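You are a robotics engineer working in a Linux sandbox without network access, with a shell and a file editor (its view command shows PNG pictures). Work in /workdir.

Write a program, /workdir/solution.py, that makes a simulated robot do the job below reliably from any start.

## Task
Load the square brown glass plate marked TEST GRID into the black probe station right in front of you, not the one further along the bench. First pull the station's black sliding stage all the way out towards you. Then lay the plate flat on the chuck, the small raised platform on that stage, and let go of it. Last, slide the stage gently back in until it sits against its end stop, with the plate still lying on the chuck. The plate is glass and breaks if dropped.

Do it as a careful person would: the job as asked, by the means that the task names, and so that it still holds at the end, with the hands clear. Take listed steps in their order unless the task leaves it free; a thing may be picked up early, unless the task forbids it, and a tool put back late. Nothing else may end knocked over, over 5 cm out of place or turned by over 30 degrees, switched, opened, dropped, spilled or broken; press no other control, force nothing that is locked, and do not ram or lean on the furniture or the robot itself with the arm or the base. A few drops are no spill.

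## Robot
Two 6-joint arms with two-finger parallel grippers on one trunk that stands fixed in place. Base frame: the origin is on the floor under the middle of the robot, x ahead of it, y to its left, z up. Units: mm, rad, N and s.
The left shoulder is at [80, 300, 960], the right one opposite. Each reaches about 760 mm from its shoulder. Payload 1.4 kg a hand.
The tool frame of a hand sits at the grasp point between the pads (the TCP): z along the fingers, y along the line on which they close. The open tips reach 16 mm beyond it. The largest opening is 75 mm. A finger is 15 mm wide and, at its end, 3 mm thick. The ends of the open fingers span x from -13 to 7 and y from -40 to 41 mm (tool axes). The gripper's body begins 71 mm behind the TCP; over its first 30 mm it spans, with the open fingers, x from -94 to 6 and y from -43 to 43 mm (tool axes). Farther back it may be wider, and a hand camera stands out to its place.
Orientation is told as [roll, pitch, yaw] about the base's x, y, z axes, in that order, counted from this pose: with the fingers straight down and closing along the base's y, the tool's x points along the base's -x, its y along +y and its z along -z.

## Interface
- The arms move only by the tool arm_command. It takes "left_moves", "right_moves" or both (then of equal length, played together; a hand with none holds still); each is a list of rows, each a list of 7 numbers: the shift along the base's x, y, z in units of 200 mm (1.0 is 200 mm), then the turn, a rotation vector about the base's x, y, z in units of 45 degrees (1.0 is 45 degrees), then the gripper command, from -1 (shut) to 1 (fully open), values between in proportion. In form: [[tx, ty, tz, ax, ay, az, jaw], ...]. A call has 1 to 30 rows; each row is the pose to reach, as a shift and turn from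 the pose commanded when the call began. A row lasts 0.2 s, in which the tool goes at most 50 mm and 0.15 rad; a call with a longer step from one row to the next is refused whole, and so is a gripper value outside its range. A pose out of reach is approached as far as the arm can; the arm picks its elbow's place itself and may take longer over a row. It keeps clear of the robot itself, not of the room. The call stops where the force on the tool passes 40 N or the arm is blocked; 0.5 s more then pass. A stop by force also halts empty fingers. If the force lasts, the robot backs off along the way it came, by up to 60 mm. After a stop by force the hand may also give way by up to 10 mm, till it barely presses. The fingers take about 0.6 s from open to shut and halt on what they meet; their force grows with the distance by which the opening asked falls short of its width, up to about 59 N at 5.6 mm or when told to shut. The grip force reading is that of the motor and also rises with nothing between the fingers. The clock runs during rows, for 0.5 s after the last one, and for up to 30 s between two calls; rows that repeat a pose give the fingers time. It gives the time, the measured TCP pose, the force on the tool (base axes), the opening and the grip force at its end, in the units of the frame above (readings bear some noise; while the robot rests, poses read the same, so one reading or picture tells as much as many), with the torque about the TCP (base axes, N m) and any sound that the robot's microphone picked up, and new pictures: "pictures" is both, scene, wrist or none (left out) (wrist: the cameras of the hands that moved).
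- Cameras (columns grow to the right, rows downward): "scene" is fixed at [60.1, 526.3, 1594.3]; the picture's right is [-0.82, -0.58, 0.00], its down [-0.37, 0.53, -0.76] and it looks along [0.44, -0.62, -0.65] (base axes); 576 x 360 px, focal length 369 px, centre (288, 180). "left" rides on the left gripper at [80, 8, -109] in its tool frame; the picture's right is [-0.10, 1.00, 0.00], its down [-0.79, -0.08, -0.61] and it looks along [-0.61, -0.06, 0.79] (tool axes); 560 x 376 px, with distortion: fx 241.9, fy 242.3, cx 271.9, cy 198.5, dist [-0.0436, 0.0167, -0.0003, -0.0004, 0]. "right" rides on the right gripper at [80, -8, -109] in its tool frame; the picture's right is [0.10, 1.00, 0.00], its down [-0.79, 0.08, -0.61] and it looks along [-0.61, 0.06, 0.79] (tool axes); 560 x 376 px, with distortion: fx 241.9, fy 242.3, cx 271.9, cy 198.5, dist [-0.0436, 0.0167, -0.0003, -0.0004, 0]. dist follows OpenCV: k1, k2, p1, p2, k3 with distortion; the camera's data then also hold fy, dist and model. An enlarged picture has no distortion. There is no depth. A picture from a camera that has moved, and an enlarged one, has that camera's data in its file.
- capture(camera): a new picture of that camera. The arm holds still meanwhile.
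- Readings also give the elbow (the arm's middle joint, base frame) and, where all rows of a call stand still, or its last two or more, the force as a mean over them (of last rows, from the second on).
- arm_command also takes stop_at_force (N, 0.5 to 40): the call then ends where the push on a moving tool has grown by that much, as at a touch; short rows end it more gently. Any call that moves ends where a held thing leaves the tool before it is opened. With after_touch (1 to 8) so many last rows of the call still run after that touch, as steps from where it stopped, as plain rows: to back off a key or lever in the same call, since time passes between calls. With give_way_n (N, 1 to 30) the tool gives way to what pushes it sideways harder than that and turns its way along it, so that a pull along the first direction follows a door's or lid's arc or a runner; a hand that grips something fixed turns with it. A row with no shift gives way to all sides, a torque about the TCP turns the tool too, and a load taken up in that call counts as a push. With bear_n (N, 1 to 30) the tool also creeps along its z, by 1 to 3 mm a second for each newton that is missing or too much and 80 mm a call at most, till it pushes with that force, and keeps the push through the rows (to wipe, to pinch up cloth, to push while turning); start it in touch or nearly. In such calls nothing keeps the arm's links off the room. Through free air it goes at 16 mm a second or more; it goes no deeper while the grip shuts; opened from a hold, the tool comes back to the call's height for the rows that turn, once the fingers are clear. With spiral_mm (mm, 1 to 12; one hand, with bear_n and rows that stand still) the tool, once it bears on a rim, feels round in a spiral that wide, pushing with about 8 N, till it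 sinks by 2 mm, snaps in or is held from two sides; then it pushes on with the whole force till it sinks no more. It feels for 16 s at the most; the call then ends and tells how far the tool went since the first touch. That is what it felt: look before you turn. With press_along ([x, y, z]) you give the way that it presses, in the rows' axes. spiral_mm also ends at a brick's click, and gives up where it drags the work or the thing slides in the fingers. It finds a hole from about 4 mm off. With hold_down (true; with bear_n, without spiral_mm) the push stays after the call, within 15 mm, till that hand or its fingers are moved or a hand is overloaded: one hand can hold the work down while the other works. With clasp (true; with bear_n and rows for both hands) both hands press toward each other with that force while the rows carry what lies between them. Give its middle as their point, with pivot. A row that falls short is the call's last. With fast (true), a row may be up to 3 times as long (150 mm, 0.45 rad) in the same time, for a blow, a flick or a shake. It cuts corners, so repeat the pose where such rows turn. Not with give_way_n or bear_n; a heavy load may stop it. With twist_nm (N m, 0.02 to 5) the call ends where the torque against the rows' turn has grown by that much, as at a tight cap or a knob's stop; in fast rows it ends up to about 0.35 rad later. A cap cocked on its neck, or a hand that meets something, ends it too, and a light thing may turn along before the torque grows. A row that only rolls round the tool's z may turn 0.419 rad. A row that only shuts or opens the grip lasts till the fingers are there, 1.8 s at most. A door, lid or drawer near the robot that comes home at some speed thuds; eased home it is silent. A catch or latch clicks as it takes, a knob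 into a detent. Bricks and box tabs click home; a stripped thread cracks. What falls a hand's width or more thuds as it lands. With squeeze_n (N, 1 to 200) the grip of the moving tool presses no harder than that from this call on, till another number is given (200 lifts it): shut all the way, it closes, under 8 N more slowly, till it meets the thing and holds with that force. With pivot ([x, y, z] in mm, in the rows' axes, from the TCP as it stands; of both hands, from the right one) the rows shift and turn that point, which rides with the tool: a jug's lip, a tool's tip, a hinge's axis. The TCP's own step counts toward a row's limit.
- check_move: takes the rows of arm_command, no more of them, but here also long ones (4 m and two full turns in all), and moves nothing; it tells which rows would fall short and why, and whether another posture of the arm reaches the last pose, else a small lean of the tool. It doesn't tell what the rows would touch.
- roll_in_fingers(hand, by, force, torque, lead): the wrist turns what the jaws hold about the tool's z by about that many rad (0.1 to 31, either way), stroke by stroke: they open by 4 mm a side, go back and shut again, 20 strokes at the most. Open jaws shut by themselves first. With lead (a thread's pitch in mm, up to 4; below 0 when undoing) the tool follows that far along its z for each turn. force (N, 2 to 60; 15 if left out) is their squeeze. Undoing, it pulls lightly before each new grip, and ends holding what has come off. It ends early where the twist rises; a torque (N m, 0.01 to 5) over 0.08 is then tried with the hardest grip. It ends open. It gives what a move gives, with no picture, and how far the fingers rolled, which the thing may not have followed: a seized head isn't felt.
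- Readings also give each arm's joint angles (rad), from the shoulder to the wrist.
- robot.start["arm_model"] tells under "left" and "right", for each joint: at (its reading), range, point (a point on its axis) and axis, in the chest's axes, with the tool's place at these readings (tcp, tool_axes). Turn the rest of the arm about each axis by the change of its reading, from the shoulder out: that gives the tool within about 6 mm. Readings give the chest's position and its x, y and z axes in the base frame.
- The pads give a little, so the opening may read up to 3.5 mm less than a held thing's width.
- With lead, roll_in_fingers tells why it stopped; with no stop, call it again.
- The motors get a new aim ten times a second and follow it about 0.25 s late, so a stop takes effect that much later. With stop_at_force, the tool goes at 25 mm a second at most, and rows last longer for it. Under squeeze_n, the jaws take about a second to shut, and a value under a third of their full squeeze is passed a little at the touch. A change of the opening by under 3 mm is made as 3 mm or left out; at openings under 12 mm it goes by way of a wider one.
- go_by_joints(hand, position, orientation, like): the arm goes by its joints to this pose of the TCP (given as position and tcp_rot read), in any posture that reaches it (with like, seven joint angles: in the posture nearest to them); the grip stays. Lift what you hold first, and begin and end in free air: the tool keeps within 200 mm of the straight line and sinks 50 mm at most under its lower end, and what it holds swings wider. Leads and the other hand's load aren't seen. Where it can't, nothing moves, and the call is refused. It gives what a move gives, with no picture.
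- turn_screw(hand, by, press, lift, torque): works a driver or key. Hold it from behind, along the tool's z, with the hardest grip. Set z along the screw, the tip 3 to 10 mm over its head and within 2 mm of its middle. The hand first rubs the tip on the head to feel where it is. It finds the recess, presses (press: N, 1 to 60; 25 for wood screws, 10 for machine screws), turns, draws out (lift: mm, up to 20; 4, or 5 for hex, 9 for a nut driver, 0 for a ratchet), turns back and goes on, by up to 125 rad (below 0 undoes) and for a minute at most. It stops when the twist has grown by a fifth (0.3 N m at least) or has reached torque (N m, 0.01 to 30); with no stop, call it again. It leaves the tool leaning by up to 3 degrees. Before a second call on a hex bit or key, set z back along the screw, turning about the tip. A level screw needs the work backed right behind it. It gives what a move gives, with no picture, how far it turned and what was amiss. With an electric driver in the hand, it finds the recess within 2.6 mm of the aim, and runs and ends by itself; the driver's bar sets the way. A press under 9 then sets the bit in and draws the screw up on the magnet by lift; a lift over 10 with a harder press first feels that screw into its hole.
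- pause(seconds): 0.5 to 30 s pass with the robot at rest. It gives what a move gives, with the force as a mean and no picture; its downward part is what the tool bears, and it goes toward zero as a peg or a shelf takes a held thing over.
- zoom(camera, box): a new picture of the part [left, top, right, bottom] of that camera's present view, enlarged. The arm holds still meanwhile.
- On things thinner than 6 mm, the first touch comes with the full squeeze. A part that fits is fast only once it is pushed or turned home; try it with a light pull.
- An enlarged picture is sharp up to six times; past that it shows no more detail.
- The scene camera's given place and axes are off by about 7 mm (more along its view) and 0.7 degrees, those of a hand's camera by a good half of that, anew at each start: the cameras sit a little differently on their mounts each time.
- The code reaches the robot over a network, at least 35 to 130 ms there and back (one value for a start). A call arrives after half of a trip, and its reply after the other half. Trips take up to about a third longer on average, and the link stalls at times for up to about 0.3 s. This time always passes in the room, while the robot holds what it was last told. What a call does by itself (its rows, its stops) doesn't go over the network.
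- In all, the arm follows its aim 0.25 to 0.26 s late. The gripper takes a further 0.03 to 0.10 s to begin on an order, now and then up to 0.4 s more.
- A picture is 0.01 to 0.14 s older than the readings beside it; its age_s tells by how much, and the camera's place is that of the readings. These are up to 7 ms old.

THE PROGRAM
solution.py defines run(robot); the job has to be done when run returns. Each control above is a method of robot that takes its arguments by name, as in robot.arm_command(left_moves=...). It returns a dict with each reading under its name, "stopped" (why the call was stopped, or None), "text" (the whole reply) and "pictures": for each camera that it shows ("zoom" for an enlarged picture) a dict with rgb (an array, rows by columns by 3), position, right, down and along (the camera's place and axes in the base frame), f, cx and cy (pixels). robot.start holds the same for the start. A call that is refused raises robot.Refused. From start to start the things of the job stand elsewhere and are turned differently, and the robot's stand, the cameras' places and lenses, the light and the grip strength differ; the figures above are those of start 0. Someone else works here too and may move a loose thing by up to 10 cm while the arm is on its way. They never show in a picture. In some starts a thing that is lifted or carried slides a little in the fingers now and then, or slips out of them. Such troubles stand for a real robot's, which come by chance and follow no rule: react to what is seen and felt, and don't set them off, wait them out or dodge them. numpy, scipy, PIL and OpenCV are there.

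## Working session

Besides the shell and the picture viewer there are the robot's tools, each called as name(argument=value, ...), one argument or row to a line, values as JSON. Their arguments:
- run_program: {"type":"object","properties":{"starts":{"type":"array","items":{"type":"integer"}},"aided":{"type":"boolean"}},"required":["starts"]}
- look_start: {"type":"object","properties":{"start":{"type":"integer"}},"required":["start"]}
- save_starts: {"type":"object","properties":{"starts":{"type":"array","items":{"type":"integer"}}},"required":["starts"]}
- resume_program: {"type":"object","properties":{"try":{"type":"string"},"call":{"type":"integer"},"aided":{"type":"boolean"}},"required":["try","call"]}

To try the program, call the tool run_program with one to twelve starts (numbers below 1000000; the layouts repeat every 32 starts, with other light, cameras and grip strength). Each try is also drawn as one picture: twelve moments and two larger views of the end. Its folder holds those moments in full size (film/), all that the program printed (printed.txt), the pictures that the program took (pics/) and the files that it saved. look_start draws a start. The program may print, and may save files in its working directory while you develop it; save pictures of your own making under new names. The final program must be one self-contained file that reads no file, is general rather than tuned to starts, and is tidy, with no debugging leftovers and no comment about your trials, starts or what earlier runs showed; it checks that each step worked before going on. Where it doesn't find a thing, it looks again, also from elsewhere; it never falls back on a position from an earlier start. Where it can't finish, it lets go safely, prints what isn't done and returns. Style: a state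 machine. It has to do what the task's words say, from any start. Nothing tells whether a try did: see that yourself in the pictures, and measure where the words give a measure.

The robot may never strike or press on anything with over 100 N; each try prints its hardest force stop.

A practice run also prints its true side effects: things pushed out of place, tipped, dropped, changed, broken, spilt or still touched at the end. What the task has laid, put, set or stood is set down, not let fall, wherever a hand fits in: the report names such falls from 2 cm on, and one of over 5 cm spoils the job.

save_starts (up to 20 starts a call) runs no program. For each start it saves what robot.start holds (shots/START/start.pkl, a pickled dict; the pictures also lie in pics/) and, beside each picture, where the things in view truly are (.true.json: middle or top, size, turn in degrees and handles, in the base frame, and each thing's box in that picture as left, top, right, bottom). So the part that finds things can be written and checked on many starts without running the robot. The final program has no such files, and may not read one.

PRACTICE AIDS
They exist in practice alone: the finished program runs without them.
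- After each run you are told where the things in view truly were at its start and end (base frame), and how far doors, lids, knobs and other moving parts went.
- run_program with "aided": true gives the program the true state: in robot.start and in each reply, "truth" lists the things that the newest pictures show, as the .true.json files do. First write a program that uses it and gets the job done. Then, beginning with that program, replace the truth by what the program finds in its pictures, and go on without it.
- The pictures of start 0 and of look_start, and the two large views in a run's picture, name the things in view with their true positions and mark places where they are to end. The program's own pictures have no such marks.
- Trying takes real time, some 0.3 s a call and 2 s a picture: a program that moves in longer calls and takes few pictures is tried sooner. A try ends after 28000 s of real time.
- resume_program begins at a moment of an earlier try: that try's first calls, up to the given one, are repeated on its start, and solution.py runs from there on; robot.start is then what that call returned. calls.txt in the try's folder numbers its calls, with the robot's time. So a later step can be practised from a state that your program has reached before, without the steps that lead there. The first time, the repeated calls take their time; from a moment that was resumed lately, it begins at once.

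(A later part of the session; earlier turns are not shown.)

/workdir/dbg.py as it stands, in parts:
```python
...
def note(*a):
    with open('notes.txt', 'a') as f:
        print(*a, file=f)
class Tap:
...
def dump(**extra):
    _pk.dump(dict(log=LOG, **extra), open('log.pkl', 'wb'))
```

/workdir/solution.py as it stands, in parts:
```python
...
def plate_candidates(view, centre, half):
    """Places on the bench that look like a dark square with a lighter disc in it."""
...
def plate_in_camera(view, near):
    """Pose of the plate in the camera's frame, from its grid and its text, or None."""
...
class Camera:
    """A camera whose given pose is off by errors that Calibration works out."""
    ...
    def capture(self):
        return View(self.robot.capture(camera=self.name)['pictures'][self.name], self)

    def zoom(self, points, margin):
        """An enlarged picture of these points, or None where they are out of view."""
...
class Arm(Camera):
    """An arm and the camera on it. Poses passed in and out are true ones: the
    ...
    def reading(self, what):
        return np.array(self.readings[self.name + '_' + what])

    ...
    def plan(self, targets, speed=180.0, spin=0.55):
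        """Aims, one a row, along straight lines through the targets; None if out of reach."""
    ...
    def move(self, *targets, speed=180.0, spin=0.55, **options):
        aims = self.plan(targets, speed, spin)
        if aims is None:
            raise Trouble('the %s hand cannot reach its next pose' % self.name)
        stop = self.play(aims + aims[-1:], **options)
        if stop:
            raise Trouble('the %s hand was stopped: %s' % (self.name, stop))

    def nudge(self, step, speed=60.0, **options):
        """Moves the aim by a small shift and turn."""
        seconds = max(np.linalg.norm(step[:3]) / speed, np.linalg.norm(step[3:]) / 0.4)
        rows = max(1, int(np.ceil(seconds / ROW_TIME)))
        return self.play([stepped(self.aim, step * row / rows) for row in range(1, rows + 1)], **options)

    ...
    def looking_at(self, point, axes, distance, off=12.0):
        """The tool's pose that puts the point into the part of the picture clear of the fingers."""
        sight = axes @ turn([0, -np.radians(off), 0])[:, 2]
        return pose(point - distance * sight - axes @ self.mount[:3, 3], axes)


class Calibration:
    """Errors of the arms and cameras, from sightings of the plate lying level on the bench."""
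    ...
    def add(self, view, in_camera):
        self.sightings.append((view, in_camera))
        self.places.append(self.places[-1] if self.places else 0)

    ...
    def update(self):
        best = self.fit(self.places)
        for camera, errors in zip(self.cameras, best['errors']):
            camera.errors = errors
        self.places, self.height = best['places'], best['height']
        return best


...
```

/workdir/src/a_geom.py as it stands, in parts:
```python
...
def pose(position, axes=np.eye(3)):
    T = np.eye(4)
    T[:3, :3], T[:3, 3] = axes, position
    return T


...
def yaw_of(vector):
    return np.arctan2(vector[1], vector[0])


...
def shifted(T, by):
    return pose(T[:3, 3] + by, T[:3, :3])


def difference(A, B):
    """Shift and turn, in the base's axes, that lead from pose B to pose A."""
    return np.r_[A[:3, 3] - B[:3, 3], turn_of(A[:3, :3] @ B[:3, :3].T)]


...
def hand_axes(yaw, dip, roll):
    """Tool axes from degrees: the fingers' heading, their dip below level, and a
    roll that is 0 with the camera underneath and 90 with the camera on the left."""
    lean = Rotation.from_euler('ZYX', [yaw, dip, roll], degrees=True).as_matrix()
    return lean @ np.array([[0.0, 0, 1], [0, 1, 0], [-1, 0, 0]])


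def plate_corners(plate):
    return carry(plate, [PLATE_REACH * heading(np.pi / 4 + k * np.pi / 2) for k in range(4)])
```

```bash
cd /workdir; ls; wc -l src/*; cat src/a_geom.py src/b_vision.py
```

```text
D.pkl
aik.py
dbg.py
e1.py
e2.py
e3.py
kin.py
lib0.py
mont.py
off.py
pics
runs
shots
solution.py
src
start0
t1.py
t2.py
t3.py
t4.py
t5.py
t6.py
t7.py
t7b.py
t8.py
t9.py
tab.py
v
vis.py
   91 src/a_geom.py
  199 src/b_vision.py
  234 src/c_robot.py
  524 total
"""Load the TEST GRID plate into the probe station.

The printed grid on the plate serves as a target that shows how far each arm's
readings are off. With that known, the left hand pulls the stage out, the right
hand slides the plate part way over the bench's edge, and the left hand takes
it by a corner, lays it on the chuck and slides the stage home.

Units are mm, rad and N; angles named in degrees are said to be so.
"""
import cv2
import numpy as np
from scipy.optimize import least_squares
from scipy.spatial import cKDTree
from scipy.spatial.transform import Rotation
from scipy.special import erf

UP = np.array([0.0, 0.0, 1.0])

# The plate. Its frame lies in the middle of the top face, the text towards -y.
PLATE_SIDE = 127.0
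PLATE_THICK = 2.0
PLATE_REACH = PLATE_SIDE / np.sqrt(2)
GRID_PITCH = 9.16
GRID_SHIFT = np.array([0.0, 3.5])
GRID_CELLS = {(i, j) for i in range(10) for j in range(10) if np.hypot(i - 4.5, j - 4.5) < 5}


class Trouble(Exception):
    """A step did not work."""


# ---------------------------------------------------------------- geometry

def pose(position, axes=np.eye(3)):
    T = np.eye(4)
    T[:3, :3], T[:3, 3] = axes, position
    return T


def carry(T, points):
    return np.asarray(points, float) @ T[:3, :3].T + T[:3, 3]


def turn(vector):
    return cv2.Rodrigues(np.asarray(vector, float))[0]


def turn_of(R):
    return Rotation.from_matrix(R).as_rotvec()


def level_pose(position, yaw):
    return pose(position, turn(UP * yaw))


def yaw_of(vector):
    return np.arctan2(vector[1], vector[0])


def heading(yaw):
    return np.array([np.cos(yaw), np.sin(yaw), 0.0])


def wrap(angle, period=2 * np.pi):
    return (angle + period / 2) % period - period / 2


def shifted(T, by):
    return pose(T[:3, 3] + by, T[:3, :3])


def difference(A, B):
    """Shift and turn, in the base's axes, that lead from pose B to pose A."""
    return np.r_[A[:3, 3] - B[:3, 3], turn_of(A[:3, :3] @ B[:3, :3].T)]


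def stepped(T, step):
    return pose(T[:3, 3] + step[:3], turn(step[3:]) @ T[:3, :3])


def hand_axes(yaw, dip, roll):
    """Tool axes from degrees: the fingers' heading, their dip below level, and a
    roll that is 0 with the camera underneath and 90 with the camera on the left."""
    lean = Rotation.from_euler('ZYX', [yaw, dip, roll], degrees=True).as_matrix()
    return lean @ np.array([[0.0, 0, 1], [0, 1, 0], [-1, 0, 0]])


def plate_corners(plate):
    return carry(plate, [PLATE_REACH * heading(np.pi / 4 + k * np.pi / 2) for k in range(4)])


# ------------------------------------------------------------------ vision

class View:
    """A picture, with the pose that the robot gave for it and the corrected one."""

    def __init__(self, picture, source):
        self.source = source
        self.joints = source.joints()
        u, _, vt = np.linalg.svd(np.array([picture[k] for k in ('right', 'down', 'along')], float).T)
        self.given = pose(picture['position'], u @ vt)
        self.rgb = np.asarray(picture['rgb'])
        self.gray = self.rgb.astype(np.float32).mean(2)
        self.focal = np.array([picture['f'], picture.get('fy', picture['f'])])
        self.centre = np.array([picture['cx'], picture['cy']]) - 0.5
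        self.radial = np.array(picture['dist'][:2]) if 'dist' in picture else np.zeros(2)

    @property
    def pose(self):
        return self.source.camera_pose(self, self.source.errors)

    def stretch(self, x):
        r2 = np.minimum((x * x).sum(-1, keepdims=True), 4)
        return 1 + self.radial[0] * r2 + self.radial[1] * r2 * r2

    def pixels(self, in_camera):
        x = in_camera[..., :2] / np.maximum(in_camera[..., 2:], 1e-3)
        return x * self.stretch(x) * self.focal + self.centre

    def slopes(self, pixels):
        bent = x = (pixels - self.centre) / self.focal
        for _ in range(8):
            x = bent / self.stretch(x)
        return x

    def project(self, points):
        return self.pixels(carry(np.linalg.inv(self.pose), points))

    def read(self, pixels, image=None):
        """Brightness at a 2-D array of pixels; not a number outside the picture."""
        u = np.clip(pixels, -9, 9999).astype(np.float32)
        return cv2.remap(self.gray if image is None else image, u[..., 0], u[..., 1],
                         cv2.INTER_LINEAR, borderValue=np.nan)

    def sample(self, points, blur=0.0):
        image = cv2.GaussianBlur(self.gray, (0, 0), blur) if blur else None
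        return self.read(self.project(points), image)


def level_grid(centre, half, step):
    x, y = np.meshgrid(*(centre[k] + np.arange(-half[k], half[k], step) for k in (0, 1)))
    return np.dstack([x, y, np.full_like(x, centre[2])])


def best_peaks(score, apart, count):
    score, found = score.copy(), []
    for _ in range(count):
        row, col = np.unravel_index(np.argmax(score), score.shape)
        found.append((row, col, score[row, col]))
        score[max(row - apart, 0):row + apart + 1, max(col - apart, 0):col + apart + 1] = -np.inf
    return found


def plate_candidates(view, centre, half):
    """Places on the bench that look like a dark square with a lighter disc in it."""
    step = 2.5
    grid = level_grid(centre, np.add(half, 100), step)
    top = view.sample(grid, blur=0.8)
    top = np.where(np.isfinite(top), top, np.nanmedian(top) if np.isfinite(top).any() else 0)
    x, y = np.meshgrid(*[np.arange(-36, 37) * step] * 2)
    score = -1.0
    for angle in np.radians(np.arange(0, 90, 15)):
        a, b = x * np.cos(angle) + y * np.sin(angle), y * np.cos(angle) - x * np.sin(angle)
        model = np.where(np.maximum(abs(a), abs(b)) < PLATE_SIDE / 2, 0.2, 1.0)
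        model[np.hypot(x, y) < 5 * GRID_PITCH] = 0.55
        match = cv2.matchTemplate(top.astype(np.float32), model.astype(np.float32), cv2.TM_CCOEFF_NORMED)
        score = np.maximum(score, match)
    return [grid[row + 36, col + 36] for row, col, value in best_peaks(score, 24, 3) if value > 0.25]


def cell_holes(top, step):
    """Dark spots with a bright ring round them, in a view from above."""
    known = np.isfinite(top)
    image = cv2.GaussianBlur(np.where(known, top, 0).astype(np.float32), (0, 0), 0.45 / step)
    ring = np.inf
    for angle in np.arange(20) * np.pi / 10:
        move = np.c_[np.eye(2), heading(angle)[:2] * 2.8 / step]
        ring = np.minimum(ring, cv2.warpAffine(image, move, image.shape[::-1]))
    score = (ring - image) / (ring + 15) * known
    near = cv2.getStructuringElement(cv2.MORPH_ELLIPSE, (int(12.5 / step) | 1,) * 2)
    peak = (score == cv2.dilate(score, near)) & (score > 0.06)
    return np.argwhere(peak)[np.argsort(-score[peak])[:400], ::-1].astype(float)


def grow_lattice(points, tree, seed, pitch):
    """The points that form a square lattice with the seed: {(i, j): index}."""
    distance, index = tree.query(points[seed], 5)
    arms = points[index[1:]] - points[seed]
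    area = arms[0, 0] * arms[:, 1] - arms[0, 1] * arms[:, 0]
    found = {}
    if not 0.6 * pitch < distance[1] < 1.4 * pitch or area.max() < 0.5 * pitch ** 2:
        return found
    warp = np.vstack([np.c_[arms[0], arms[np.argmax(area / distance[1:] ** 2)], points[seed]], UP])
    for reach in (1, 2, 3, 5, 7, 9):
        cells = np.mgrid[-reach:reach + 1, -reach:reach + 1].reshape(2, -1).T.astype(float)
        miss, index = tree.query(cv2.perspectiveTransform(cells[None], warp)[0])
        cells, index = cells[miss < 0.2 * pitch], index[miss < 0.2 * pitch]
        if len(cells) < 6:
            break
        found = dict(zip(map(tuple, cells.astype(int)), index))
        if reach < 3:
            warp[:2] = np.linalg.lstsq(np.c_[cells, np.ones(len(cells))], points[index], rcond=None)[0].T
        else:
            warp = cv2.findHomography(cells, points[index])[0]
            if warp is None:
                break
    return found


def find_grid(points, pitch):
    """Pairs the points with cells of the printed grid: (places on the grid, indices) or None."""
    if len(points) < 30:
        return None
    tree = cKDTree(points)
    crowded = np.argsort([-len(n) for n in tree.query_ball_point(points, 2.6 * pitch)])
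    lattice = max((grow_lattice(points, tree, seed, pitch) for seed in crowded[:40:3]), key=len)
    votes = sorted((sum((i - a, j - b) in GRID_CELLS for i, j in lattice), a, b)
                   for a in range(-9, 1) for b in range(-9, 1))
    count, a, b = votes[-1]
    if count < 30 or count - votes[-2][0] < 2:
        return None
    inside = [(i, j) for i, j in lattice if (i - a, j - b) in GRID_CELLS]
    return (np.array(inside) - [a + 4.5, b + 4.5]) * GRID_PITCH, [lattice[cell] for cell in inside]


def flat(xy):
    return np.concatenate([xy, np.zeros_like(xy[..., :1])], -1)


def sharpen_cells(view, grid_pose, cells):
    """Pixels of the cells' middles, and how well each one looks like a cell."""
    patch = np.mgrid[-4.5:4.6:0.5, -4.5:4.6:0.5].reshape(2, -1).T

    def square(shift, half):
        return np.prod(erf(patch - shift + half) - erf(patch - shift - half), axis=1) / 4

    def cell(shift):
        return square(shift, 3.5) - square(shift, 1.6)

    basis = np.column_stack([cell(0)] + [(cell(d) - cell(-d)) / 0.1 for d in 0.05 * np.eye(2)]
                            + [np.ones(len(patch))])
    for _ in range(3):
        seen = np.nan_to_num(view.read(view.pixels(carry(grid_pose, flat(cells[:, None] + patch)))))
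        parts = seen @ np.linalg.pinv(basis).T
        cells = cells + np.clip(parts[:, 1:3] / np.maximum(parts[:, :1], 3), -1, 1)
    likeness = parts[:, 0] * basis[:, 0].std() / np.maximum(seen.std(1), 1e-3)
    return view.pixels(carry(grid_pose, flat(cells))), likeness


def fit_grid_pose(view, cells, pixels, start):
    def misfit(step):
        return (view.pixels(carry(stepped(start, step), flat(cells))) - pixels).ravel()

    fit = least_squares(misfit, np.zeros(6), loss='soft_l1', f_scale=0.3, x_scale=[1] * 3 + [0.01] * 3)
    return stepped(start, fit.x), np.median(abs(fit.fun))


def plate_in_camera(view, near):
    """Pose of the plate in the camera's frame, from its grid and its text, or None."""
    step = 0.4
    grid = level_grid(near, (130, 130), step)
    holes = cell_holes(view.sample(grid), step)
    match = find_grid(holes, GRID_PITCH / step)
    if match is None:
        return None
    cols, rows = holes[match[1]].astype(int).T
    pixels = view.project(grid[rows, cols])
    _, spin, shift = cv2.solvePnP(flat(match[0]), view.slopes(pixels), np.eye(3), None,
                                  flags=cv2.SOLVEPNP_IPPE)
    if not np.isfinite([spin, shift]).all():
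        return None
    found, _ = fit_grid_pose(view, match[0], pixels, pose(shift.ravel(), turn(spin)))
    cells = (np.array(sorted(GRID_CELLS)) - 4.5) * GRID_PITCH
    for _ in range(2):
        pixels, likeness = sharpen_cells(view, found, cells)
        good = likeness > 0.7
        if good.sum() < 35:
            return None
        found, misfit = fit_grid_pose(view, cells[good], pixels[good], found)
    if misfit > 0.4:
        return None
    strip = flat(np.dstack(np.meshgrid(np.arange(-36, 36, 0.7), np.arange(-62, -54, 1.0))))
    sides = [found @ level_pose([0, 0, 0], k * np.pi / 2) for k in range(4)]
    texts = [view.read(view.pixels(carry(side, strip))) for side in sides]
    busy = [np.nan_to_num(abs(text - cv2.blur(text, (9, 1)))).mean() for text in texts]
    if max(busy) < 2 * np.median(busy):
        return None
    return sides[int(np.argmax(busy))] @ pose(-flat(GRID_SHIFT))
```

```bash
cd /workdir; cat src/c_robot.py dbg.py e3.py off.py mont.py tab.py
```

```text
# --------------------------------------------------------- cameras and arms

class Camera:
    """A camera whose given pose is off by errors that Calibration works out."""

    def __init__(self, robot, name, spread):
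        self.robot, self.name = robot, name
        self.spread = np.array(spread, float)
        self.errors = np.zeros(len(spread))
        self.lens = robot.start['pictures'][name]

    def joints(self):
        return None

    def camera_pose(self, view, errors):
        return view.given @ pose(errors[:3], turn(errors[3:6]))

    def current(self):
        """The camera as it stands, for aiming; it takes no new picture."""
        return View(self.lens, self)

    def capture(self):
        return View(self.robot.capture(camera=self.name)['pictures'][self.name], self)

    def zoom(self, points, margin):
        """An enlarged picture of these points, or None where they are out of view."""
        view = self.current()
        pixels = view.project(points)
        depth = np.linalg.norm(np.mean(points, axis=0) - view.pose[:3, 3])
        pad = margin * view.focal[0] / depth
        size = view.gray.shape[::-1]
        low, high = np.clip(pixels.min(0) - pad, 0, size), np.clip(pixels.max(0) + pad, 0, size)
        if (high - low).min() < 12:
            return None
        box = [int(v) for v in np.r_[low, high]]
        return View(self.robot.zoom(camera=self.name, box=box)['pictures']['zoom'], self)


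class Arm(Camera):
    """An arm and the camera on it. Poses passed in and out are true ones: the
    offsets of the joints' readings (errors[6:]) are allowed for in here."""

    def __init__(self, robot, name, readings):
        super().__init__(robot, name, [4.0] * 3 + [0.006] * 3 + [0.012] * 3 + [0.03, 0.04, 0.07])
        self.readings = readings
        model = robot.start['arm_model'][name]
        chest = pose(robot.start['chest position'], np.array(robot.start['chest axes']).T)
        self.real = [k for k, axis in enumerate(model['axis']) if any(axis)]
        self.zero = np.array(model['at'])[self.real]
        self.limits = np.array(model['range'])[self.real]
        self.pivots = carry(chest, model['point'])[self.real]
        axes = np.array(model['axis'])[self.real] @ chest[:3, :3].T
        self.axes = axes / np.linalg.norm(axes, axis=1, keepdims=True)
        tool_axes = Rotation.from_matrix(np.array(model['tool_axes']).T).as_matrix()
        self.tool = chest @ pose(model['tcp'], tool_axes)
        self.aim = self.read_pose()
        self.mount = np.linalg.inv(self.aim) @ View(self.lens, self).given
        self.opening = FULL_OPENING

    def reading(self, what):
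        return np.array(self.readings[self.name + '_' + what])

    def joints(self):
        return self.reading('joint angles')[self.real]

    def read_pose(self):
        lean = Rotation.from_euler('xyz', self.reading('tcp_rot')).as_matrix()
        return pose(self.reading('position'), lean @ np.diag([-1.0, 1, -1]))

    def chain(self, joints):
        """The tool's pose at these joint angles, and the joints' pivots and axes."""
        T, pivots, axes = np.eye(4), [], []
        for pivot, axis, angle in zip(self.pivots, self.axes, joints - self.zero):
            pivots.append(carry(T, pivot))
            axes.append(T[:3, :3] @ axis)
            R = turn(axis * angle)
            T = T @ pose(pivot - R @ pivot, R)
        return T @ self.tool, np.array(pivots), np.array(axes)

    def correction(self, joints, errors):
        return self.chain(joints + errors[6:])[0] @ np.linalg.inv(self.chain(joints)[0])

    def camera_pose(self, view, errors):
        return self.correction(view.joints, errors) @ super().camera_pose(view, errors)

    def current(self):
        view = super().current()
        view.given = self.read_pose() @ self.mount
        return view

    @property
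    def pose(self):
        return self.correction(self.joints(), self.errors) @ self.read_pose()

    def solve(self, target, joints):
        """True joint angles for the target, sought from the given ones, or None."""
        for _ in range(40):
            T, pivots, axes = self.chain(joints)
            miss = difference(target, T) * [1, 1, 1, 200, 200, 200]
            if np.linalg.norm(miss) < 0.02:
                return joints
            J = np.vstack([np.cross(axes, T[:3, 3] - pivots).T, 200 * axes.T])
            step = np.linalg.solve(J.T @ J + 4 * np.eye(6), J.T @ miss)
            joints = joints + step / max(1, abs(step).max() / 0.3)
            joints = np.clip(joints, *(self.limits + self.errors[6:, None]).T)
        return None

    def room(self, joints):
        """How far the nearest joint is from its end."""
        if joints is None:
            return -1.0
        read = joints - self.errors[6:]
        return min((read - self.limits[:, 0]).min(), (self.limits[:, 1] - read).min())

    def room_at(self, target):
        return self.room(self.solve(target, self.zero))

    def plan(self, targets, speed=180.0, spin=0.55):
        """Aims, one a row, along straight lines through the targets; None if out of reach."""
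        joints = self.solve(self.aim, self.joints())
        joints = (self.joints() if joints is None else joints) + self.errors[6:]
        here, aims = self.chain(joints)[0], []
        for target in targets:
            way = difference(target, here)
            seconds = max(np.linalg.norm(way[:3]) / speed, np.linalg.norm(way[3:]) / spin)
            rows = max(1, int(np.ceil(seconds / ROW_TIME)))
            for row in range(1, rows + 1):
                joints = self.solve(stepped(here, way * row / rows), joints)
                if joints is None:
                    return None
                aims.append(self.chain(joints - self.errors[6:])[0])
            here = target
        return aims

    def play(self, aims, **options):
        """Sends the aims; tells why the robot stopped early, or None."""
        jaw = 2 * self.opening / FULL_OPENING - 1
        for first in range(0, len(aims), 30):
            batch = aims[first:first + 30]
            rows = [[float(v) for v in difference(aim, self.aim) / ROW_UNITS] + [jaw] for aim in batch]
            reply = self.robot.arm_command(**{self.name + '_moves': rows}, **options)
            self.readings.update(reply)
            stop = reply['stopped'] or next((key for key in reply if 'out of reach' in key), None)
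            self.aim = self.read_pose() if stop else batch[-1]
            if stop:
                return stop
        return None

    def move(self, *targets, speed=180.0, spin=0.55, **options):
        aims = self.plan(targets, speed, spin)
        if aims is None:
            raise Trouble('the %s hand cannot reach its next pose' % self.name)
        stop = self.play(aims + aims[-1:], **options)
        if stop:
            raise Trouble('the %s hand was stopped: %s' % (self.name, stop))

    def nudge(self, step, speed=60.0, **options):
        """Moves the aim by a small shift and turn."""
        seconds = max(np.linalg.norm(step[:3]) / speed, np.linalg.norm(step[3:]) / 0.4)
        rows = max(1, int(np.ceil(seconds / ROW_TIME)))
        return self.play([stepped(self.aim, step * row / rows) for row in range(1, rows + 1)], **options)

    def settle(self, target, within=1.0, lean=0.006, tries=6):
        """Works against the joints' friction till the tool is at the target."""
        for _ in range(tries):
            miss = difference(target, self.pose)
            if np.linalg.norm(miss[:3]) < within and np.linalg.norm(miss[3:]) < lean:
                break
            self.nudge(miss)
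        return np.linalg.norm(difference(target, self.pose)[:3])

    def grip(self, opening, **options):
        self.opening = opening
        return self.play([self.aim] * 3, **options)

    def looking_at(self, point, position, roll, off=12.0):
        """The pose at this position that shows the point clear of the fingers (roll, off: degrees)."""
        sight = turn([0, -np.radians(off), 0])[:, 2]

        def miss(angles):
            axes = hand_axes(*angles, roll)
            way = point - position - axes @ self.mount[:3, 3]
            return axes @ sight - way / np.linalg.norm(way)

        return pose(position, hand_axes(*least_squares(miss, [0.0, 30.0]).x, roll))


class Calibration:
    """Errors of the arms and cameras, from sightings of the plate lying level on the bench."""

    def __init__(self, cameras):
        self.cameras = cameras
        self.sightings = []
        self.places = []
        self.height = None

    def add(self, view, in_camera):
        self.sightings.append((view, in_camera))
        self.places.append(self.places[-1] if self.places else 0)

    def fit(self, places):
        """Least squares, with sighting k showing the plate at its place number places[k]."""
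        cuts = np.cumsum([len(camera.errors) for camera in self.cameras])
        spread = np.concatenate([camera.spread for camera in self.cameras])

        def misfit(scaled):
            errors = dict(zip(self.cameras, np.split(scaled * spread, cuts)))
            plates = [view.source.camera_pose(view, errors[view.source]) @ seen for view, seen in self.sightings]
            height = np.mean([plate[2, 3] for plate in plates])
            rows = []
            for place in sorted(set(places)):
                group = [plate for plate, k in zip(plates, places) if k == place]
                middle = np.mean([plate[:3, 3] for plate in group], axis=0)
                mean = level_pose([*middle[:2], height], yaw_of(sum(plate[:3, 0] for plate in group)))
                rows += [difference(plate, mean) / SIGHTING_NOISE for plate in group]
            return np.r_[np.ravel(rows), scaled], height

        start = np.concatenate([camera.errors for camera in self.cameras]) / spread
        fit = least_squares(lambda scaled: misfit(scaled)[0], start, method='lm', xtol=1e-3, ftol=1e-3)
        return dict(cost=2 * fit.cost, errors=np.split(fit.x * spread, cuts), places=places,
                    height=misfit(fit.x)[1], worst=abs(fit.fun).max())

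    def update(self):
        best = self.fit(self.places)
        for camera, errors in zip(self.cameras, best['errors']):
            camera.errors = errors
        self.places, self.height = best['places'], best['height']
        return best


FULL_OPENING = 75.0
ROW_TIME = 0.2
ROW_UNITS = np.array([200.0] * 3 + [np.pi / 4] * 3)
SIGHTING_NOISE = np.array([0.7] * 3 + [0.002] * 3)


# ---- development aids
import pickle as _pk
np.set_printoptions(precision=1, suppress=True, linewidth=200)
LOG = []
def note(*a):
    with open('notes.txt', 'a') as f:
        print(*a, file=f)
class Tap:
    def __init__(s, r): s._r = r; s.start = r.start; s.Refused = r.Refused; LOG.append(('start', {}, r.start))
    def __getattr__(s, n):
        f = getattr(s._r, n)
        def g(**k):
            o = f(**k); LOG.append((n, k, o)); return o
        return g
def dump(**extra):
    _pk.dump(dict(log=LOG, **extra), open('log.pkl', 'wb'))
def look(cam, near, cal, margin=25):
    v = cam.zoom(plate_corners(pose(near)), margin)
    s = plate_in_camera(v, near) if v else None
    if s is None: note(cam.name, 'not seen'); return None
    cal.add(v, s); b = cal.update(); P = v.pose @ s
    note(cam.name, 'plate', P[:3, 3], np.degrees(yaw_of(P[:3, 0])).round(1), 'cost %.1f worst %.1f' % (b['cost'], b['worst']))
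    return P
def calib(robot):
    rd = dict(robot.start); L = Arm(robot, 'left', rd); R = Arm(robot, 'right', rd); S = Camera(robot, 'scene', [6] * 3 + [.01] * 3)
    cal = Calibration([L, R, S])
    R.move(pose([340, -300, 990], hand_axes(0, 80, 0)), pose([400, -300, 1090], hand_axes(0, 56, 0)))
    c = plate_candidates(R.capture(), [580, -280, 902], (150, 260)); note(c)
    P = look(R, c[0], cal); T = P[:3, 3]
    for o, d in [((0, 50, 80), 300), ((25, 45, 20), 320), ((-20, 45, -80), 320), ((0, 35, -20), 330)]:
        R.move(R.looking_at(T, hand_axes(*o), d)); look(R, T, cal)
    R.move(pose([330, -520, 1080], hand_axes(-20, 55, 0)))
    look(S, T, cal)
    L.move(pose([330, 280, 1000], hand_axes(0, 70, 0)), pose([380, 50, 1080], hand_axes(-30, 40, 0)))
    for o, d in [((-60, 35, -50), 380), ((-40, 35, 0), 380), ((-60, 30, 90), 360), ((-30, 30, 90), 360)]:
        L.move(L.looking_at(T, hand_axes(*o), d)); look(L, T, cal)
    return L, R, S, cal
VIEWS = []
def keep(v):
    VIEWS.append(dict(rgb=v.rgb, pose=v.pose, focal=v.focal, centre=v.centre, radial=v.radial, name=v.source.name))
def run(robot):
    robot = Tap(robot)
    try:
        L, R, S, cal = calib(robot)
        for a in (L, R, S): note(a.name, a.errors[:3], np.degrees(a.errors[3:]))
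        ch = np.array([t for t in robot.start['truth'] if 'chuck' in t['name']][0]['top'])
        box = lambda c, h: np.array([c + h * np.array([i, j, k]) for i in (-1, 1) for j in (-1, 1) for k in (-1, 1)])
        H = ch + [-100, 10, -103]
        for o, d in [((-10, 25, 90), 330), ((0, 45, 90), 400), ((-25, 10, 90), 330), ((15, 20, 90), 380)]:
            L.move(L.looking_at(H + [0, 0, 30], hand_axes(*o), d, 5)); keep(L.capture()); keep(L.zoom(box(H + [20, 0, 0], 40), 10)); keep(L.zoom(box(ch, 50), 10)); keep(L.zoom(box(H, 130), 0))
        L.move(pose([350, 280, 1100], hand_axes(0, 40, 60)))
        keep(S.capture()); keep(S.zoom(box(H + [30, 0, 40], 120), 0)); keep(S.zoom(box(H + [20, 0, 0], 50), 0))
        R.move(pose([350, -300, 1100], hand_axes(10, 40, 0)))
        for o, d in [((40, 25, -90), 380), ((20, 40, -90), 420), ((30, 40, 0), 450)]:
            R.move(R.looking_at(H + [0, 0, 30], hand_axes(*o), d, 5)); keep(R.capture()); keep(R.zoom(box(H + [20, 0, 0], 40), 10)); keep(R.zoom(box(ch, 50), 10)); keep(R.zoom(box(H, 130), 0))
        t0 = R.pose
        for dz in (-20, 20, 0):
            tg = shifted(t0, [dz / 2, 0, dz]); R.move(tg)
            for i in range(5):
                m = difference(tg, R.pose); note(dz, i, m[:3], np.degrees(m[3:]), R.reading('ft_force')); R.nudge(m)
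    finally:
        dump(views=VIEWS)
import pickle, numpy as np, types, glob
ns={}
def load(parts='abc'):
    src=''.join(open(f).read() for f in sorted(glob.glob('/workdir/src/[%s]_*.py'%parts)))
    m=types.ModuleType('sol'); exec(compile(src,'sol','exec'),m.__dict__); return m
class Fake:
    def __init__(s,n=0): s.start=pickle.load(open(f'/workdir/shots/{n}/start.pkl','rb'))
def arms(m,n=0):
    r=Fake(n); rd=dict(r.start); return m.Arm(r,'left',rd),m.Arm(r,'right',rd)
np.set_printoptions(precision=2,suppress=True,linewidth=200)
import sys,cv2,numpy as np,os
def mont(files,out,cols=2,scale=1.0,gamma=1.0):
    ims=[]
    for f in files:
        im=cv2.imread(f) if isinstance(f,str) else f.copy()
        if gamma!=1: im=(255*(im/255.)**gamma).astype(np.uint8)
        im=cv2.resize(im,None,fx=scale,fy=scale,interpolation=cv2.INTER_CUBIC if scale>1 else cv2.INTER_AREA)
        if isinstance(f,str): cv2.putText(im,'/'.join(f.split('/')[1:2]+f.split('/')[-1:])[:-4],(4,14),0,0.45,(0,255,255),1)
        ims.append(im)
    H=max(i.shape[0] for i in ims); W=max(i.shape[1] for i in ims)
    ims=[cv2.copyMakeBorder(i,0,H-i.shape[0],0,W-i.shape[1],0) for i in ims]
    while len(ims)%cols: ims.append(ims[0]*0)
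    cv2.imwrite(out,np.vstack([np.hstack(ims[i:i+cols]) for i in range(0,len(ims),cols)]))
if __name__=='__main__':
    mont(sys.argv[5:],sys.argv[1],int(sys.argv[2]),float(sys.argv[3]),float(sys.argv[4]))
import json,glob,pickle,os
for s in sorted(int(x) for x in os.listdir('shots')):
    f=f'shots/{s}/pics/000_scene.true.json'
    if not os.path.exists(f): continue
    t={x['name']:x for x in json.load(open(f))['things']}
    d=pickle.load(open(f'shots/{s}/start.pkl','rb'))
    st=t.get('probe station 2 stage',{}); pm=t.get('photomask',{}); ch=t.get('probe station 2 chuck',{})
    sc=d['pictures']['scene']
    print(s,'stage',st.get('centre'),st.get('handles'),st.get('axis'),st.get('now'),st.get('shut_open'),'| pm',pm.get('centre'),pm.get('yaw'),pm.get('size'),'| ch',ch.get('top'),ch.get('yaw'),ch.get('size'))
    print('     cam',sc['position'],sc['along'],sc['f'],d['chest position'],d['right_position'], [k for k in t if 'tester' not in k and 'ohm' not in k and k not in('photomask','probe station 2 stage','probe station 2 chuck','probe station 2 ring light switch')])
```

View /workdir/start0/pics/000_scene.png

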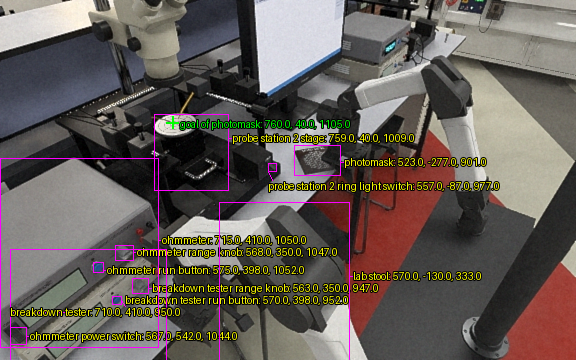

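```bash
cd /workdir; python3 tab.py | grep -v cam | cut -c1-220; ls runs runs/005_start0/pics
```

```text
0 stage [759.0, 40.0, 1009.0] [[660.0, 50.0, 1002.0]] [-1.0, 0.0, 0.0] 0.0 [0.0, 190.0] | pm [523.0, -277.0, 901.0] 50.0 [127.0, 127.0, 2.0] | ch [760.0, 40.0, 1105.0] -90.0 [104.0, 104.0]
1 stage [809.0, 40.0, 1009.0] [[710.0, 50.0, 1002.0]] [-1.0, 0.0, 0.0] 0.0 [0.0, 190.0] | pm [621.0, -271.0, 901.0] -92.0 [127.0, 127.0, 2.0] | ch [810.0, 40.0, 1105.0] -90.0 [104.0, 104.0]
2 stage [809.0, 90.0, 1009.0] [[710.0, 100.0, 1002.0]] [-1.0, 0.0, 0.0] 0.0 [0.0, 190.0] | pm [565.0, -248.0, 901.0] 146.0 [127.0, 127.0, 2.0] | ch [810.0, 90.0, 1105.0] -90.0 [104.0, 104.0]
3 stage [759.0, 40.0, 1009.0] [[660.0, 50.0, 1002.0]] [-1.0, 0.0, 0.0] 0.0 [0.0, 190.0] | pm [553.0, -347.0, 901.0] -76.0 [127.0, 127.0, 2.0] | ch [760.0, 40.0, 1105.0] -90.0 [104.0, 104.0]
4 stage [809.0, 40.0, 1009.0] [[710.0, 50.0, 1002.0]] [-1.0, 0.0, 0.0] 0.0 [0.0, 190.0] | pm [625.0, -313.0, 901.0] 57.0 [127.0, 127.0, 2.0] | ch [810.0, 40.0, 1105.0] -90.0 [104.0, 104.0]
5 stage [809.0, -10.0, 1009.0] [[710.0, 0.0, 1002.0]] [-1.0, 0.0, 0.0] 0.0 [0.0, 190.0] | pm [558.0, -222.0, 901.0] 173.0 [127.0, 127.0, 2.0] | ch [810.0, -10.0, 1105.0] -90.0 [104.0, 104.0]
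6 stage [809.0, 40.0, 1009.0] [[710.0, 50.0, 1002.0]] [-1.0, 0.0, 0.0] 0.0 [0.0, 190.0] | pm [558.0, -126.0, 901.0] 75.0 [127.0, 127.0, 2.0] | ch [810.0, 40.0, 1105.0] -90.0 [104.0, 104.0]
7 stage [809.0, 40.0, 1009.0] [[710.0, 50.0, 1002.0]] [-1.0, 0.0, 0.0] 0.0 [0.0, 190.0] | pm [640.0, -337.0, 901.0] -74.0 [127.0, 127.0, 2.0] | ch [810.0, 40.0, 1105.0] -90.0 [104.0, 104.0]
8 stage [809.0, 40.0, 1009.0] [[710.0, 50.0, 1002.0]] [-1.0, 0.0, 0.0] 0.0 [0.0, 190.0] | pm [555.0, -326.0, 901.0] 6.0 [127.0, 127.0, 2.0] | ch [810.0, 40.0, 1105.0] -90.0 [104.0, 104.0]
9 stage [759.0, 90.0, 1009.0] [[660.0, 100.0, 1002.0]] [-1.0, 0.0, 0.0] 0.0 [0.0, 190.0] | pm [568.0, -263.0, 901.0] -28.0 [127.0, 127.0, 2.0] | ch [760.0, 90.0, 1105.0] -90.0 [104.0, 104.0]
10 stage [809.0, -10.0, 1009.0] [[710.0, 0.0, 1002.0]] [-1.0, 0.0, 0.0] 0.0 [0.0, 190.0] | pm [600.0, -398.0, 901.0] -89.0 [127.0, 127.0, 2.0] | ch [810.0, -10.0, 1105.0] -90.0 [104.0, 104.0]
12 stage [759.0, 40.0, 1009.0] [[660.0, 50.0, 1002.0]] [-1.0, 0.0, 0.0] 0.0 [0.0, 190.0] | pm [528.0, -283.0, 901.0] 21.0 [127.0, 127.0, 2.0] | ch [760.0, 40.0, 1105.0] -90.0 [104.0, 104.0]
13 stage [759.0, 40.0, 1009.0] [[660.0, 50.0, 1002.0]] [-1.0, 0.0, 0.0] 0.0 [0.0, 190.0] | pm [582.0, -233.0, 901.0] 180.0 [127.0, 127.0, 2.0] | ch [760.0, 40.0, 1105.0] -90.0 [104.0, 104.0]
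14 stage [809.0, 40.0, 1009.0] [[710.0, 50.0, 1002.0]] [-1.0, 0.0, 0.0] 0.0 [0.0, 190.0] | pm [563.0, -319.0, 901.0] 34.0 [127.0, 127.0, 2.0] | ch [810.0, 40.0, 1105.0] -90.0 [104.0, 104.0]
15 stage [759.0, 40.0, 1009.0] [[660.0, 50.0, 1002.0]] [-1.0, 0.0, 0.0] 0.0 [0.0, 190.0] | pm [517.0, -308.0, 901.0] 106.0 [127.0, 127.0, 2.0] | ch [760.0, 40.0, 1105.0] -90.0 [104.0, 104.0]
16 stage [759.0, -10.0, 1009.0] [[660.0, 0.0, 1002.0]] [-1.0, 0.0, 0.0] 0.0 [0.0, 190.0] | pm [543.0, -327.0, 901.0] 31.0 [127.0, 127.0, 2.0] | ch [760.0, -10.0, 1105.0] -90.0 [104.0, 104.0]
18 stage [809.0, -10.0, 1009.0] [[710.0, 0.0, 1002.0]] [-1.0, 0.0, 0.0] 0.0 [0.0, 190.0] | pm [624.0, -358.0, 901.0] 89.0 [127.0, 127.0, 2.0] | ch [810.0, -10.0, 1105.0] -90.0 [104.0, 104.0]
19 stage [759.0, -10.0, 1009.0] [[660.0, 0.0, 1002.0]] [-1.0, 0.0, 0.0] 0.0 [0.0, 190.0] | pm [522.0, -338.0, 901.0] -31.0 [127.0, 127.0, 2.0] | ch [760.0, -10.0, 1105.0] -90.0 [104.0, 104.0]
20 stage [759.0, 90.0, 1009.0] [[660.0, 100.0, 1002.0]] [-1.0, 0.0, 0.0] 0.0 [0.0, 190.0] | pm [517.0, -317.0, 901.0] -27.0 [127.0, 127.0, 2.0] | ch [760.0, 90.0, 1105.0] -90.0 [104.0, 104.0]
21 stage [759.0, 90.0, 1009.0] [[660.0, 100.0, 1002.0]] [-1.0, 0.0, 0.0] 0.0 [0.0, 190.0] | pm [524.0, -294.0, 901.0] -35.0 [127.0, 127.0, 2.0] | ch [760.0, 90.0, 1105.0] -90.0 [104.0, 104.0]
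22 stage [759.0, 90.0, 1009.0] [[660.0, 100.0, 1002.0]] [-1.0, 0.0, 0.0] 0.0 [0.0, 190.0] | pm [579.0, -275.0, 901.0] -78.0 [127.0, 127.0, 2.0] | ch [760.0, 90.0, 1105.0] -90.0 [104.0, 104.0]
23 stage [759.0, 90.0, 1009.0] [[660.0, 100.0, 1002.0]] [-1.0, 0.0, 0.0] 0.0 [0.0, 190.0] | pm [551.0, -208.0, 901.0] -59.0 [127.0, 127.0, 2.0] | ch [760.0, 90.0, 1105.0] -90.0 [104.0, 104.0]
24 stage [759.0, -10.0, 1009.0] [[660.0, 0.0, 1002.0]] [-1.0, 0.0, 0.0] 0.0 [0.0, 190.0] | pm [555.0, -385.0, 901.0] 20.0 [127.0, 127.0, 2.0] | ch [760.0, -10.0, 1105.0] -90.0 [104.0, 104.0]
25 stage [759.0, 40.0, 1009.0] [[660.0, 50.0, 1002.0]] [-1.0, 0.0, 0.0] 0.0 [0.0, 190.0] | pm [563.0, -311.0, 901.0] 75.0 [127.0, 127.0, 2.0] | ch [760.0, 40.0, 1105.0] -90.0 [104.0, 104.0]
26 stage [809.0, 40.0, 1009.0] [[710.0, 50.0, 1002.0]] [-1.0, 0.0, 0.0] 0.0 [0.0, 190.0] | pm [623.0, -300.0, 901.0] 27.0 [127.0, 127.0, 2.0] | ch [810.0, 40.0, 1105.0] -90.0 [104.0, 104.0]
27 stage [759.0, 40.0, 1009.0] [[660.0, 50.0, 1002.0]] [-1.0, 0.0, 0.0] 0.0 [0.0, 190.0] | pm [549.0, -315.0, 901.0] -151.0 [127.0, 127.0, 2.0] | ch [760.0, 40.0, 1105.0] -90.0 [104.0, 104.0]
28 stage [759.0, 40.0, 1009.0] [[660.0, 50.0, 1002.0]] [-1.0, 0.0, 0.0] 0.0 [0.0, 190.0] | pm [540.0, -327.0, 901.0] 139.0 [127.0, 127.0, 2.0] | ch [760.0, 40.0, 1105.0] -90.0 [104.0, 104.0]
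29 stage [759.0, 40.0, 1009.0] [[660.0, 50.0, 1002.0]] [-1.0, 0.0, 0.0] 0.0 [0.0, 190.0] | pm [556.0, -319.0, 901.0] -101.0 [127.0, 127.0, 2.0] | ch [760.0, 40.0, 1105.0] -90.0 [104.0, 104.0]
30 stage [759.0, 40.0, 1009.0] [[660.0, 50.0, 1002.0]] [-1.0, 0.0, 0.0] 0.0 [0.0, 190.0] | pm [523.0, -353.0, 901.0] 28.0 [127.0, 127.0, 2.0] | ch [760.0, 40.0, 1105.0] -90.0 [104.0, 104.0]
31 stage [759.0, 90.0, 1009.0] [[660.0, 100.0, 1002.0]] [-1.0, 0.0, 0.0] 0.0 [0.0, 190.0] | pm [565.0, -271.0, 901.0] 136.0 [127.0, 127.0, 2.0] | ch [760.0, 90.0, 1105.0] -90.0 [104.0, 104.0]
runs:
002_start1
004_start0
005_start0
006_start0
006_start12
006_start13
007_start0
007_start4

runs/005_start0/pics:
000_left.json
000_left.png
000_right.json
000_right.png
000_scene.json
000_scene.png
001_right.json
001_right.png
002_right.json
002_right.png
003_right.json
003_right.png
004_right.json
004_right.png
006_right.json
006_right.png
007_right.json
007_right.png
009_right.json
009_right.png
010_right.json
010_right.png
011_right.json
011_right.png
013_right.json
013_right.png
014_right.json
014_right.png
016_right.json
016_right.png
017_left.json
017_left.png
017_scene.json
017_scene.png
018_left.json
018_left.png
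018_scene.json
018_scene.png
019_left.json
019_left.png
019_scene.json
019_scene.png
020_left.json
020_left.png
020_scene.json
020_scene.png
021_left.json
021_left.png
021_scene.json
021_scene.png
022_left.json
022_left.png
022_scene.json
022_scene.png
023_left.json
023_left.png
023_scene.json
023_scene.png
024_left.json
024_left.png
024_scene.json
024_scene.png
025_left.json
025_left.png
025_scene.json
025_scene.png
```

```bash
cd /workdir; sed -i 's/^GRID_PITCH = 9.16/GRID_PITCH = 9.2/' src/a_geom.py
cat > e3.py <<'EOF'
def look(cam, near, cal, margin=25):
    v = cam.zoom(plate_corners(pose(near)), margin)
    s = plate_in_camera(v, near) if v else None
    if s is None: note(cam.name, 'not seen'); return None
    cal.add(v, s); b = cal.update(); P = v.pose @ s
    note(cam.name, 'plate', P[:3, 3], np.degrees(yaw_of(P[:3, 0])).round(1), 'cost %.1f worst %.1f' % (b['cost'], b['worst']))
    return P
def goto(A, point, pos, roll, off=12.):
    t = A.looking_at(point, np.array(pos, float), roll, off)
    if A.plan([t]) is None: note('unreachable', A.name, pos, roll); return False
    A.move(t); return True
def calib(robot):
    rd = dict(robot.start); L = Arm(robot, 'left', rd); R = Arm(robot, 'right', rd); S = Camera(robot, 'scene', [6] * 3 + [.01] * 3)
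    cal = Calibration([L, R, S])
    R.move(pose([340, -300, 990], hand_axes(0, 80, 0)), pose([400, -300, 1090], hand_axes(0, 56, 0)))
    w = R.capture(); keep(w)
    c = plate_candidates(w, [580, -280, 902], (150, 260)); note(c)
    P = look(R, c[0], cal); T = P[:3, 3]
    for pos, roll in [([400,-330,1070],70), ([400,-400,1040],20), ([370,-280,1010],-20), ([400,-200,1040],-70)]:
        if goto(R, T, pos, roll): look(R, T, cal); keep(R.capture())
    R.move(pose([330, -520, 1080], hand_axes(-20, 55, 0)))
    look(S, T, cal)
    L.move(pose([330, 280, 1000], hand_axes(0, 70, 0)), pose([380, 50, 1080], hand_axes(-30, 40, 0)))
    for pos, roll in [([380,-30,1080],-45), ([370,-60,1070],10), ([400,-40,1040],80), ([330,-130,1020],90)]:
        if goto(L, T, pos, roll): look(L, T, cal)
    return L, R, S, cal
VIEWS = []
def keep(v):
    if v is not None: VIEWS.append(v)
def run(robot):
    robot = Tap(robot)
    try:
        L, R, S, cal = calib(robot)
        for a in (L, R, S): note(a.name, a.errors[:3], np.degrees(a.errors[3:]))
        ch = np.array([t for t in robot.start['truth'] if 'chuck' in t['name']][0]['top'])
        box = lambda c, h: np.array([c + h * np.array([i, j, k]) for i in (-1, 1) for j in (-1, 1) for k in (-1, 1)])
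        H = ch + [-100, 10, -103]
        def shots(A):
            keep(A.capture()); keep(A.zoom(box(H + [20, 0, 0], 40), 10)); keep(A.zoom(box(ch, 50), 10)); keep(A.zoom(box(H, 130), 0))
        for pos, roll in [([400,0,1060],90), ([420,80,1120],90), ([400,60,1220],90), ([400,200,1150],60)]:
            if goto(L, H + [0, 0, 30], pos, roll, 5): shots(L)
        t0 = L.pose
        for dz in (-20, 20, 0):
            tg = shifted(t0, [dz / 2, 0, dz]); L.move(tg)
            for i in range(5):
                m = difference(tg, L.pose); note(dz, i, m[:3], np.degrees(m[3:]), L.reading('ft_force')); L.nudge(m)
        L.move(pose([330, 330, 1100], hand_axes(0, 40, 60)))
        keep(S.capture()); keep(S.zoom(box(H + [30, 0, 40], 120), 0)); keep(S.zoom(box(H + [20, 0, 0], 50), 0))
        R.move(pose([350, -300, 1100], hand_axes(10, 40, 0)))
        for pos, roll in [([420,-150,1150],-90), ([420,-100,1220],-90)]:
            if goto(R, H + [0, 0, 30], pos, roll, 5): shots(R)
    finally:
        dump(views=[dict(rgb=v.rgb, pose=v.pose, focal=v.focal, centre=v.centre, radial=v.radial, name=v.source.name) for v in VIEWS])
EOF
cat src/[abc]_*.py dbg.py e3.py > solution.py
```

```text
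(no output)
```

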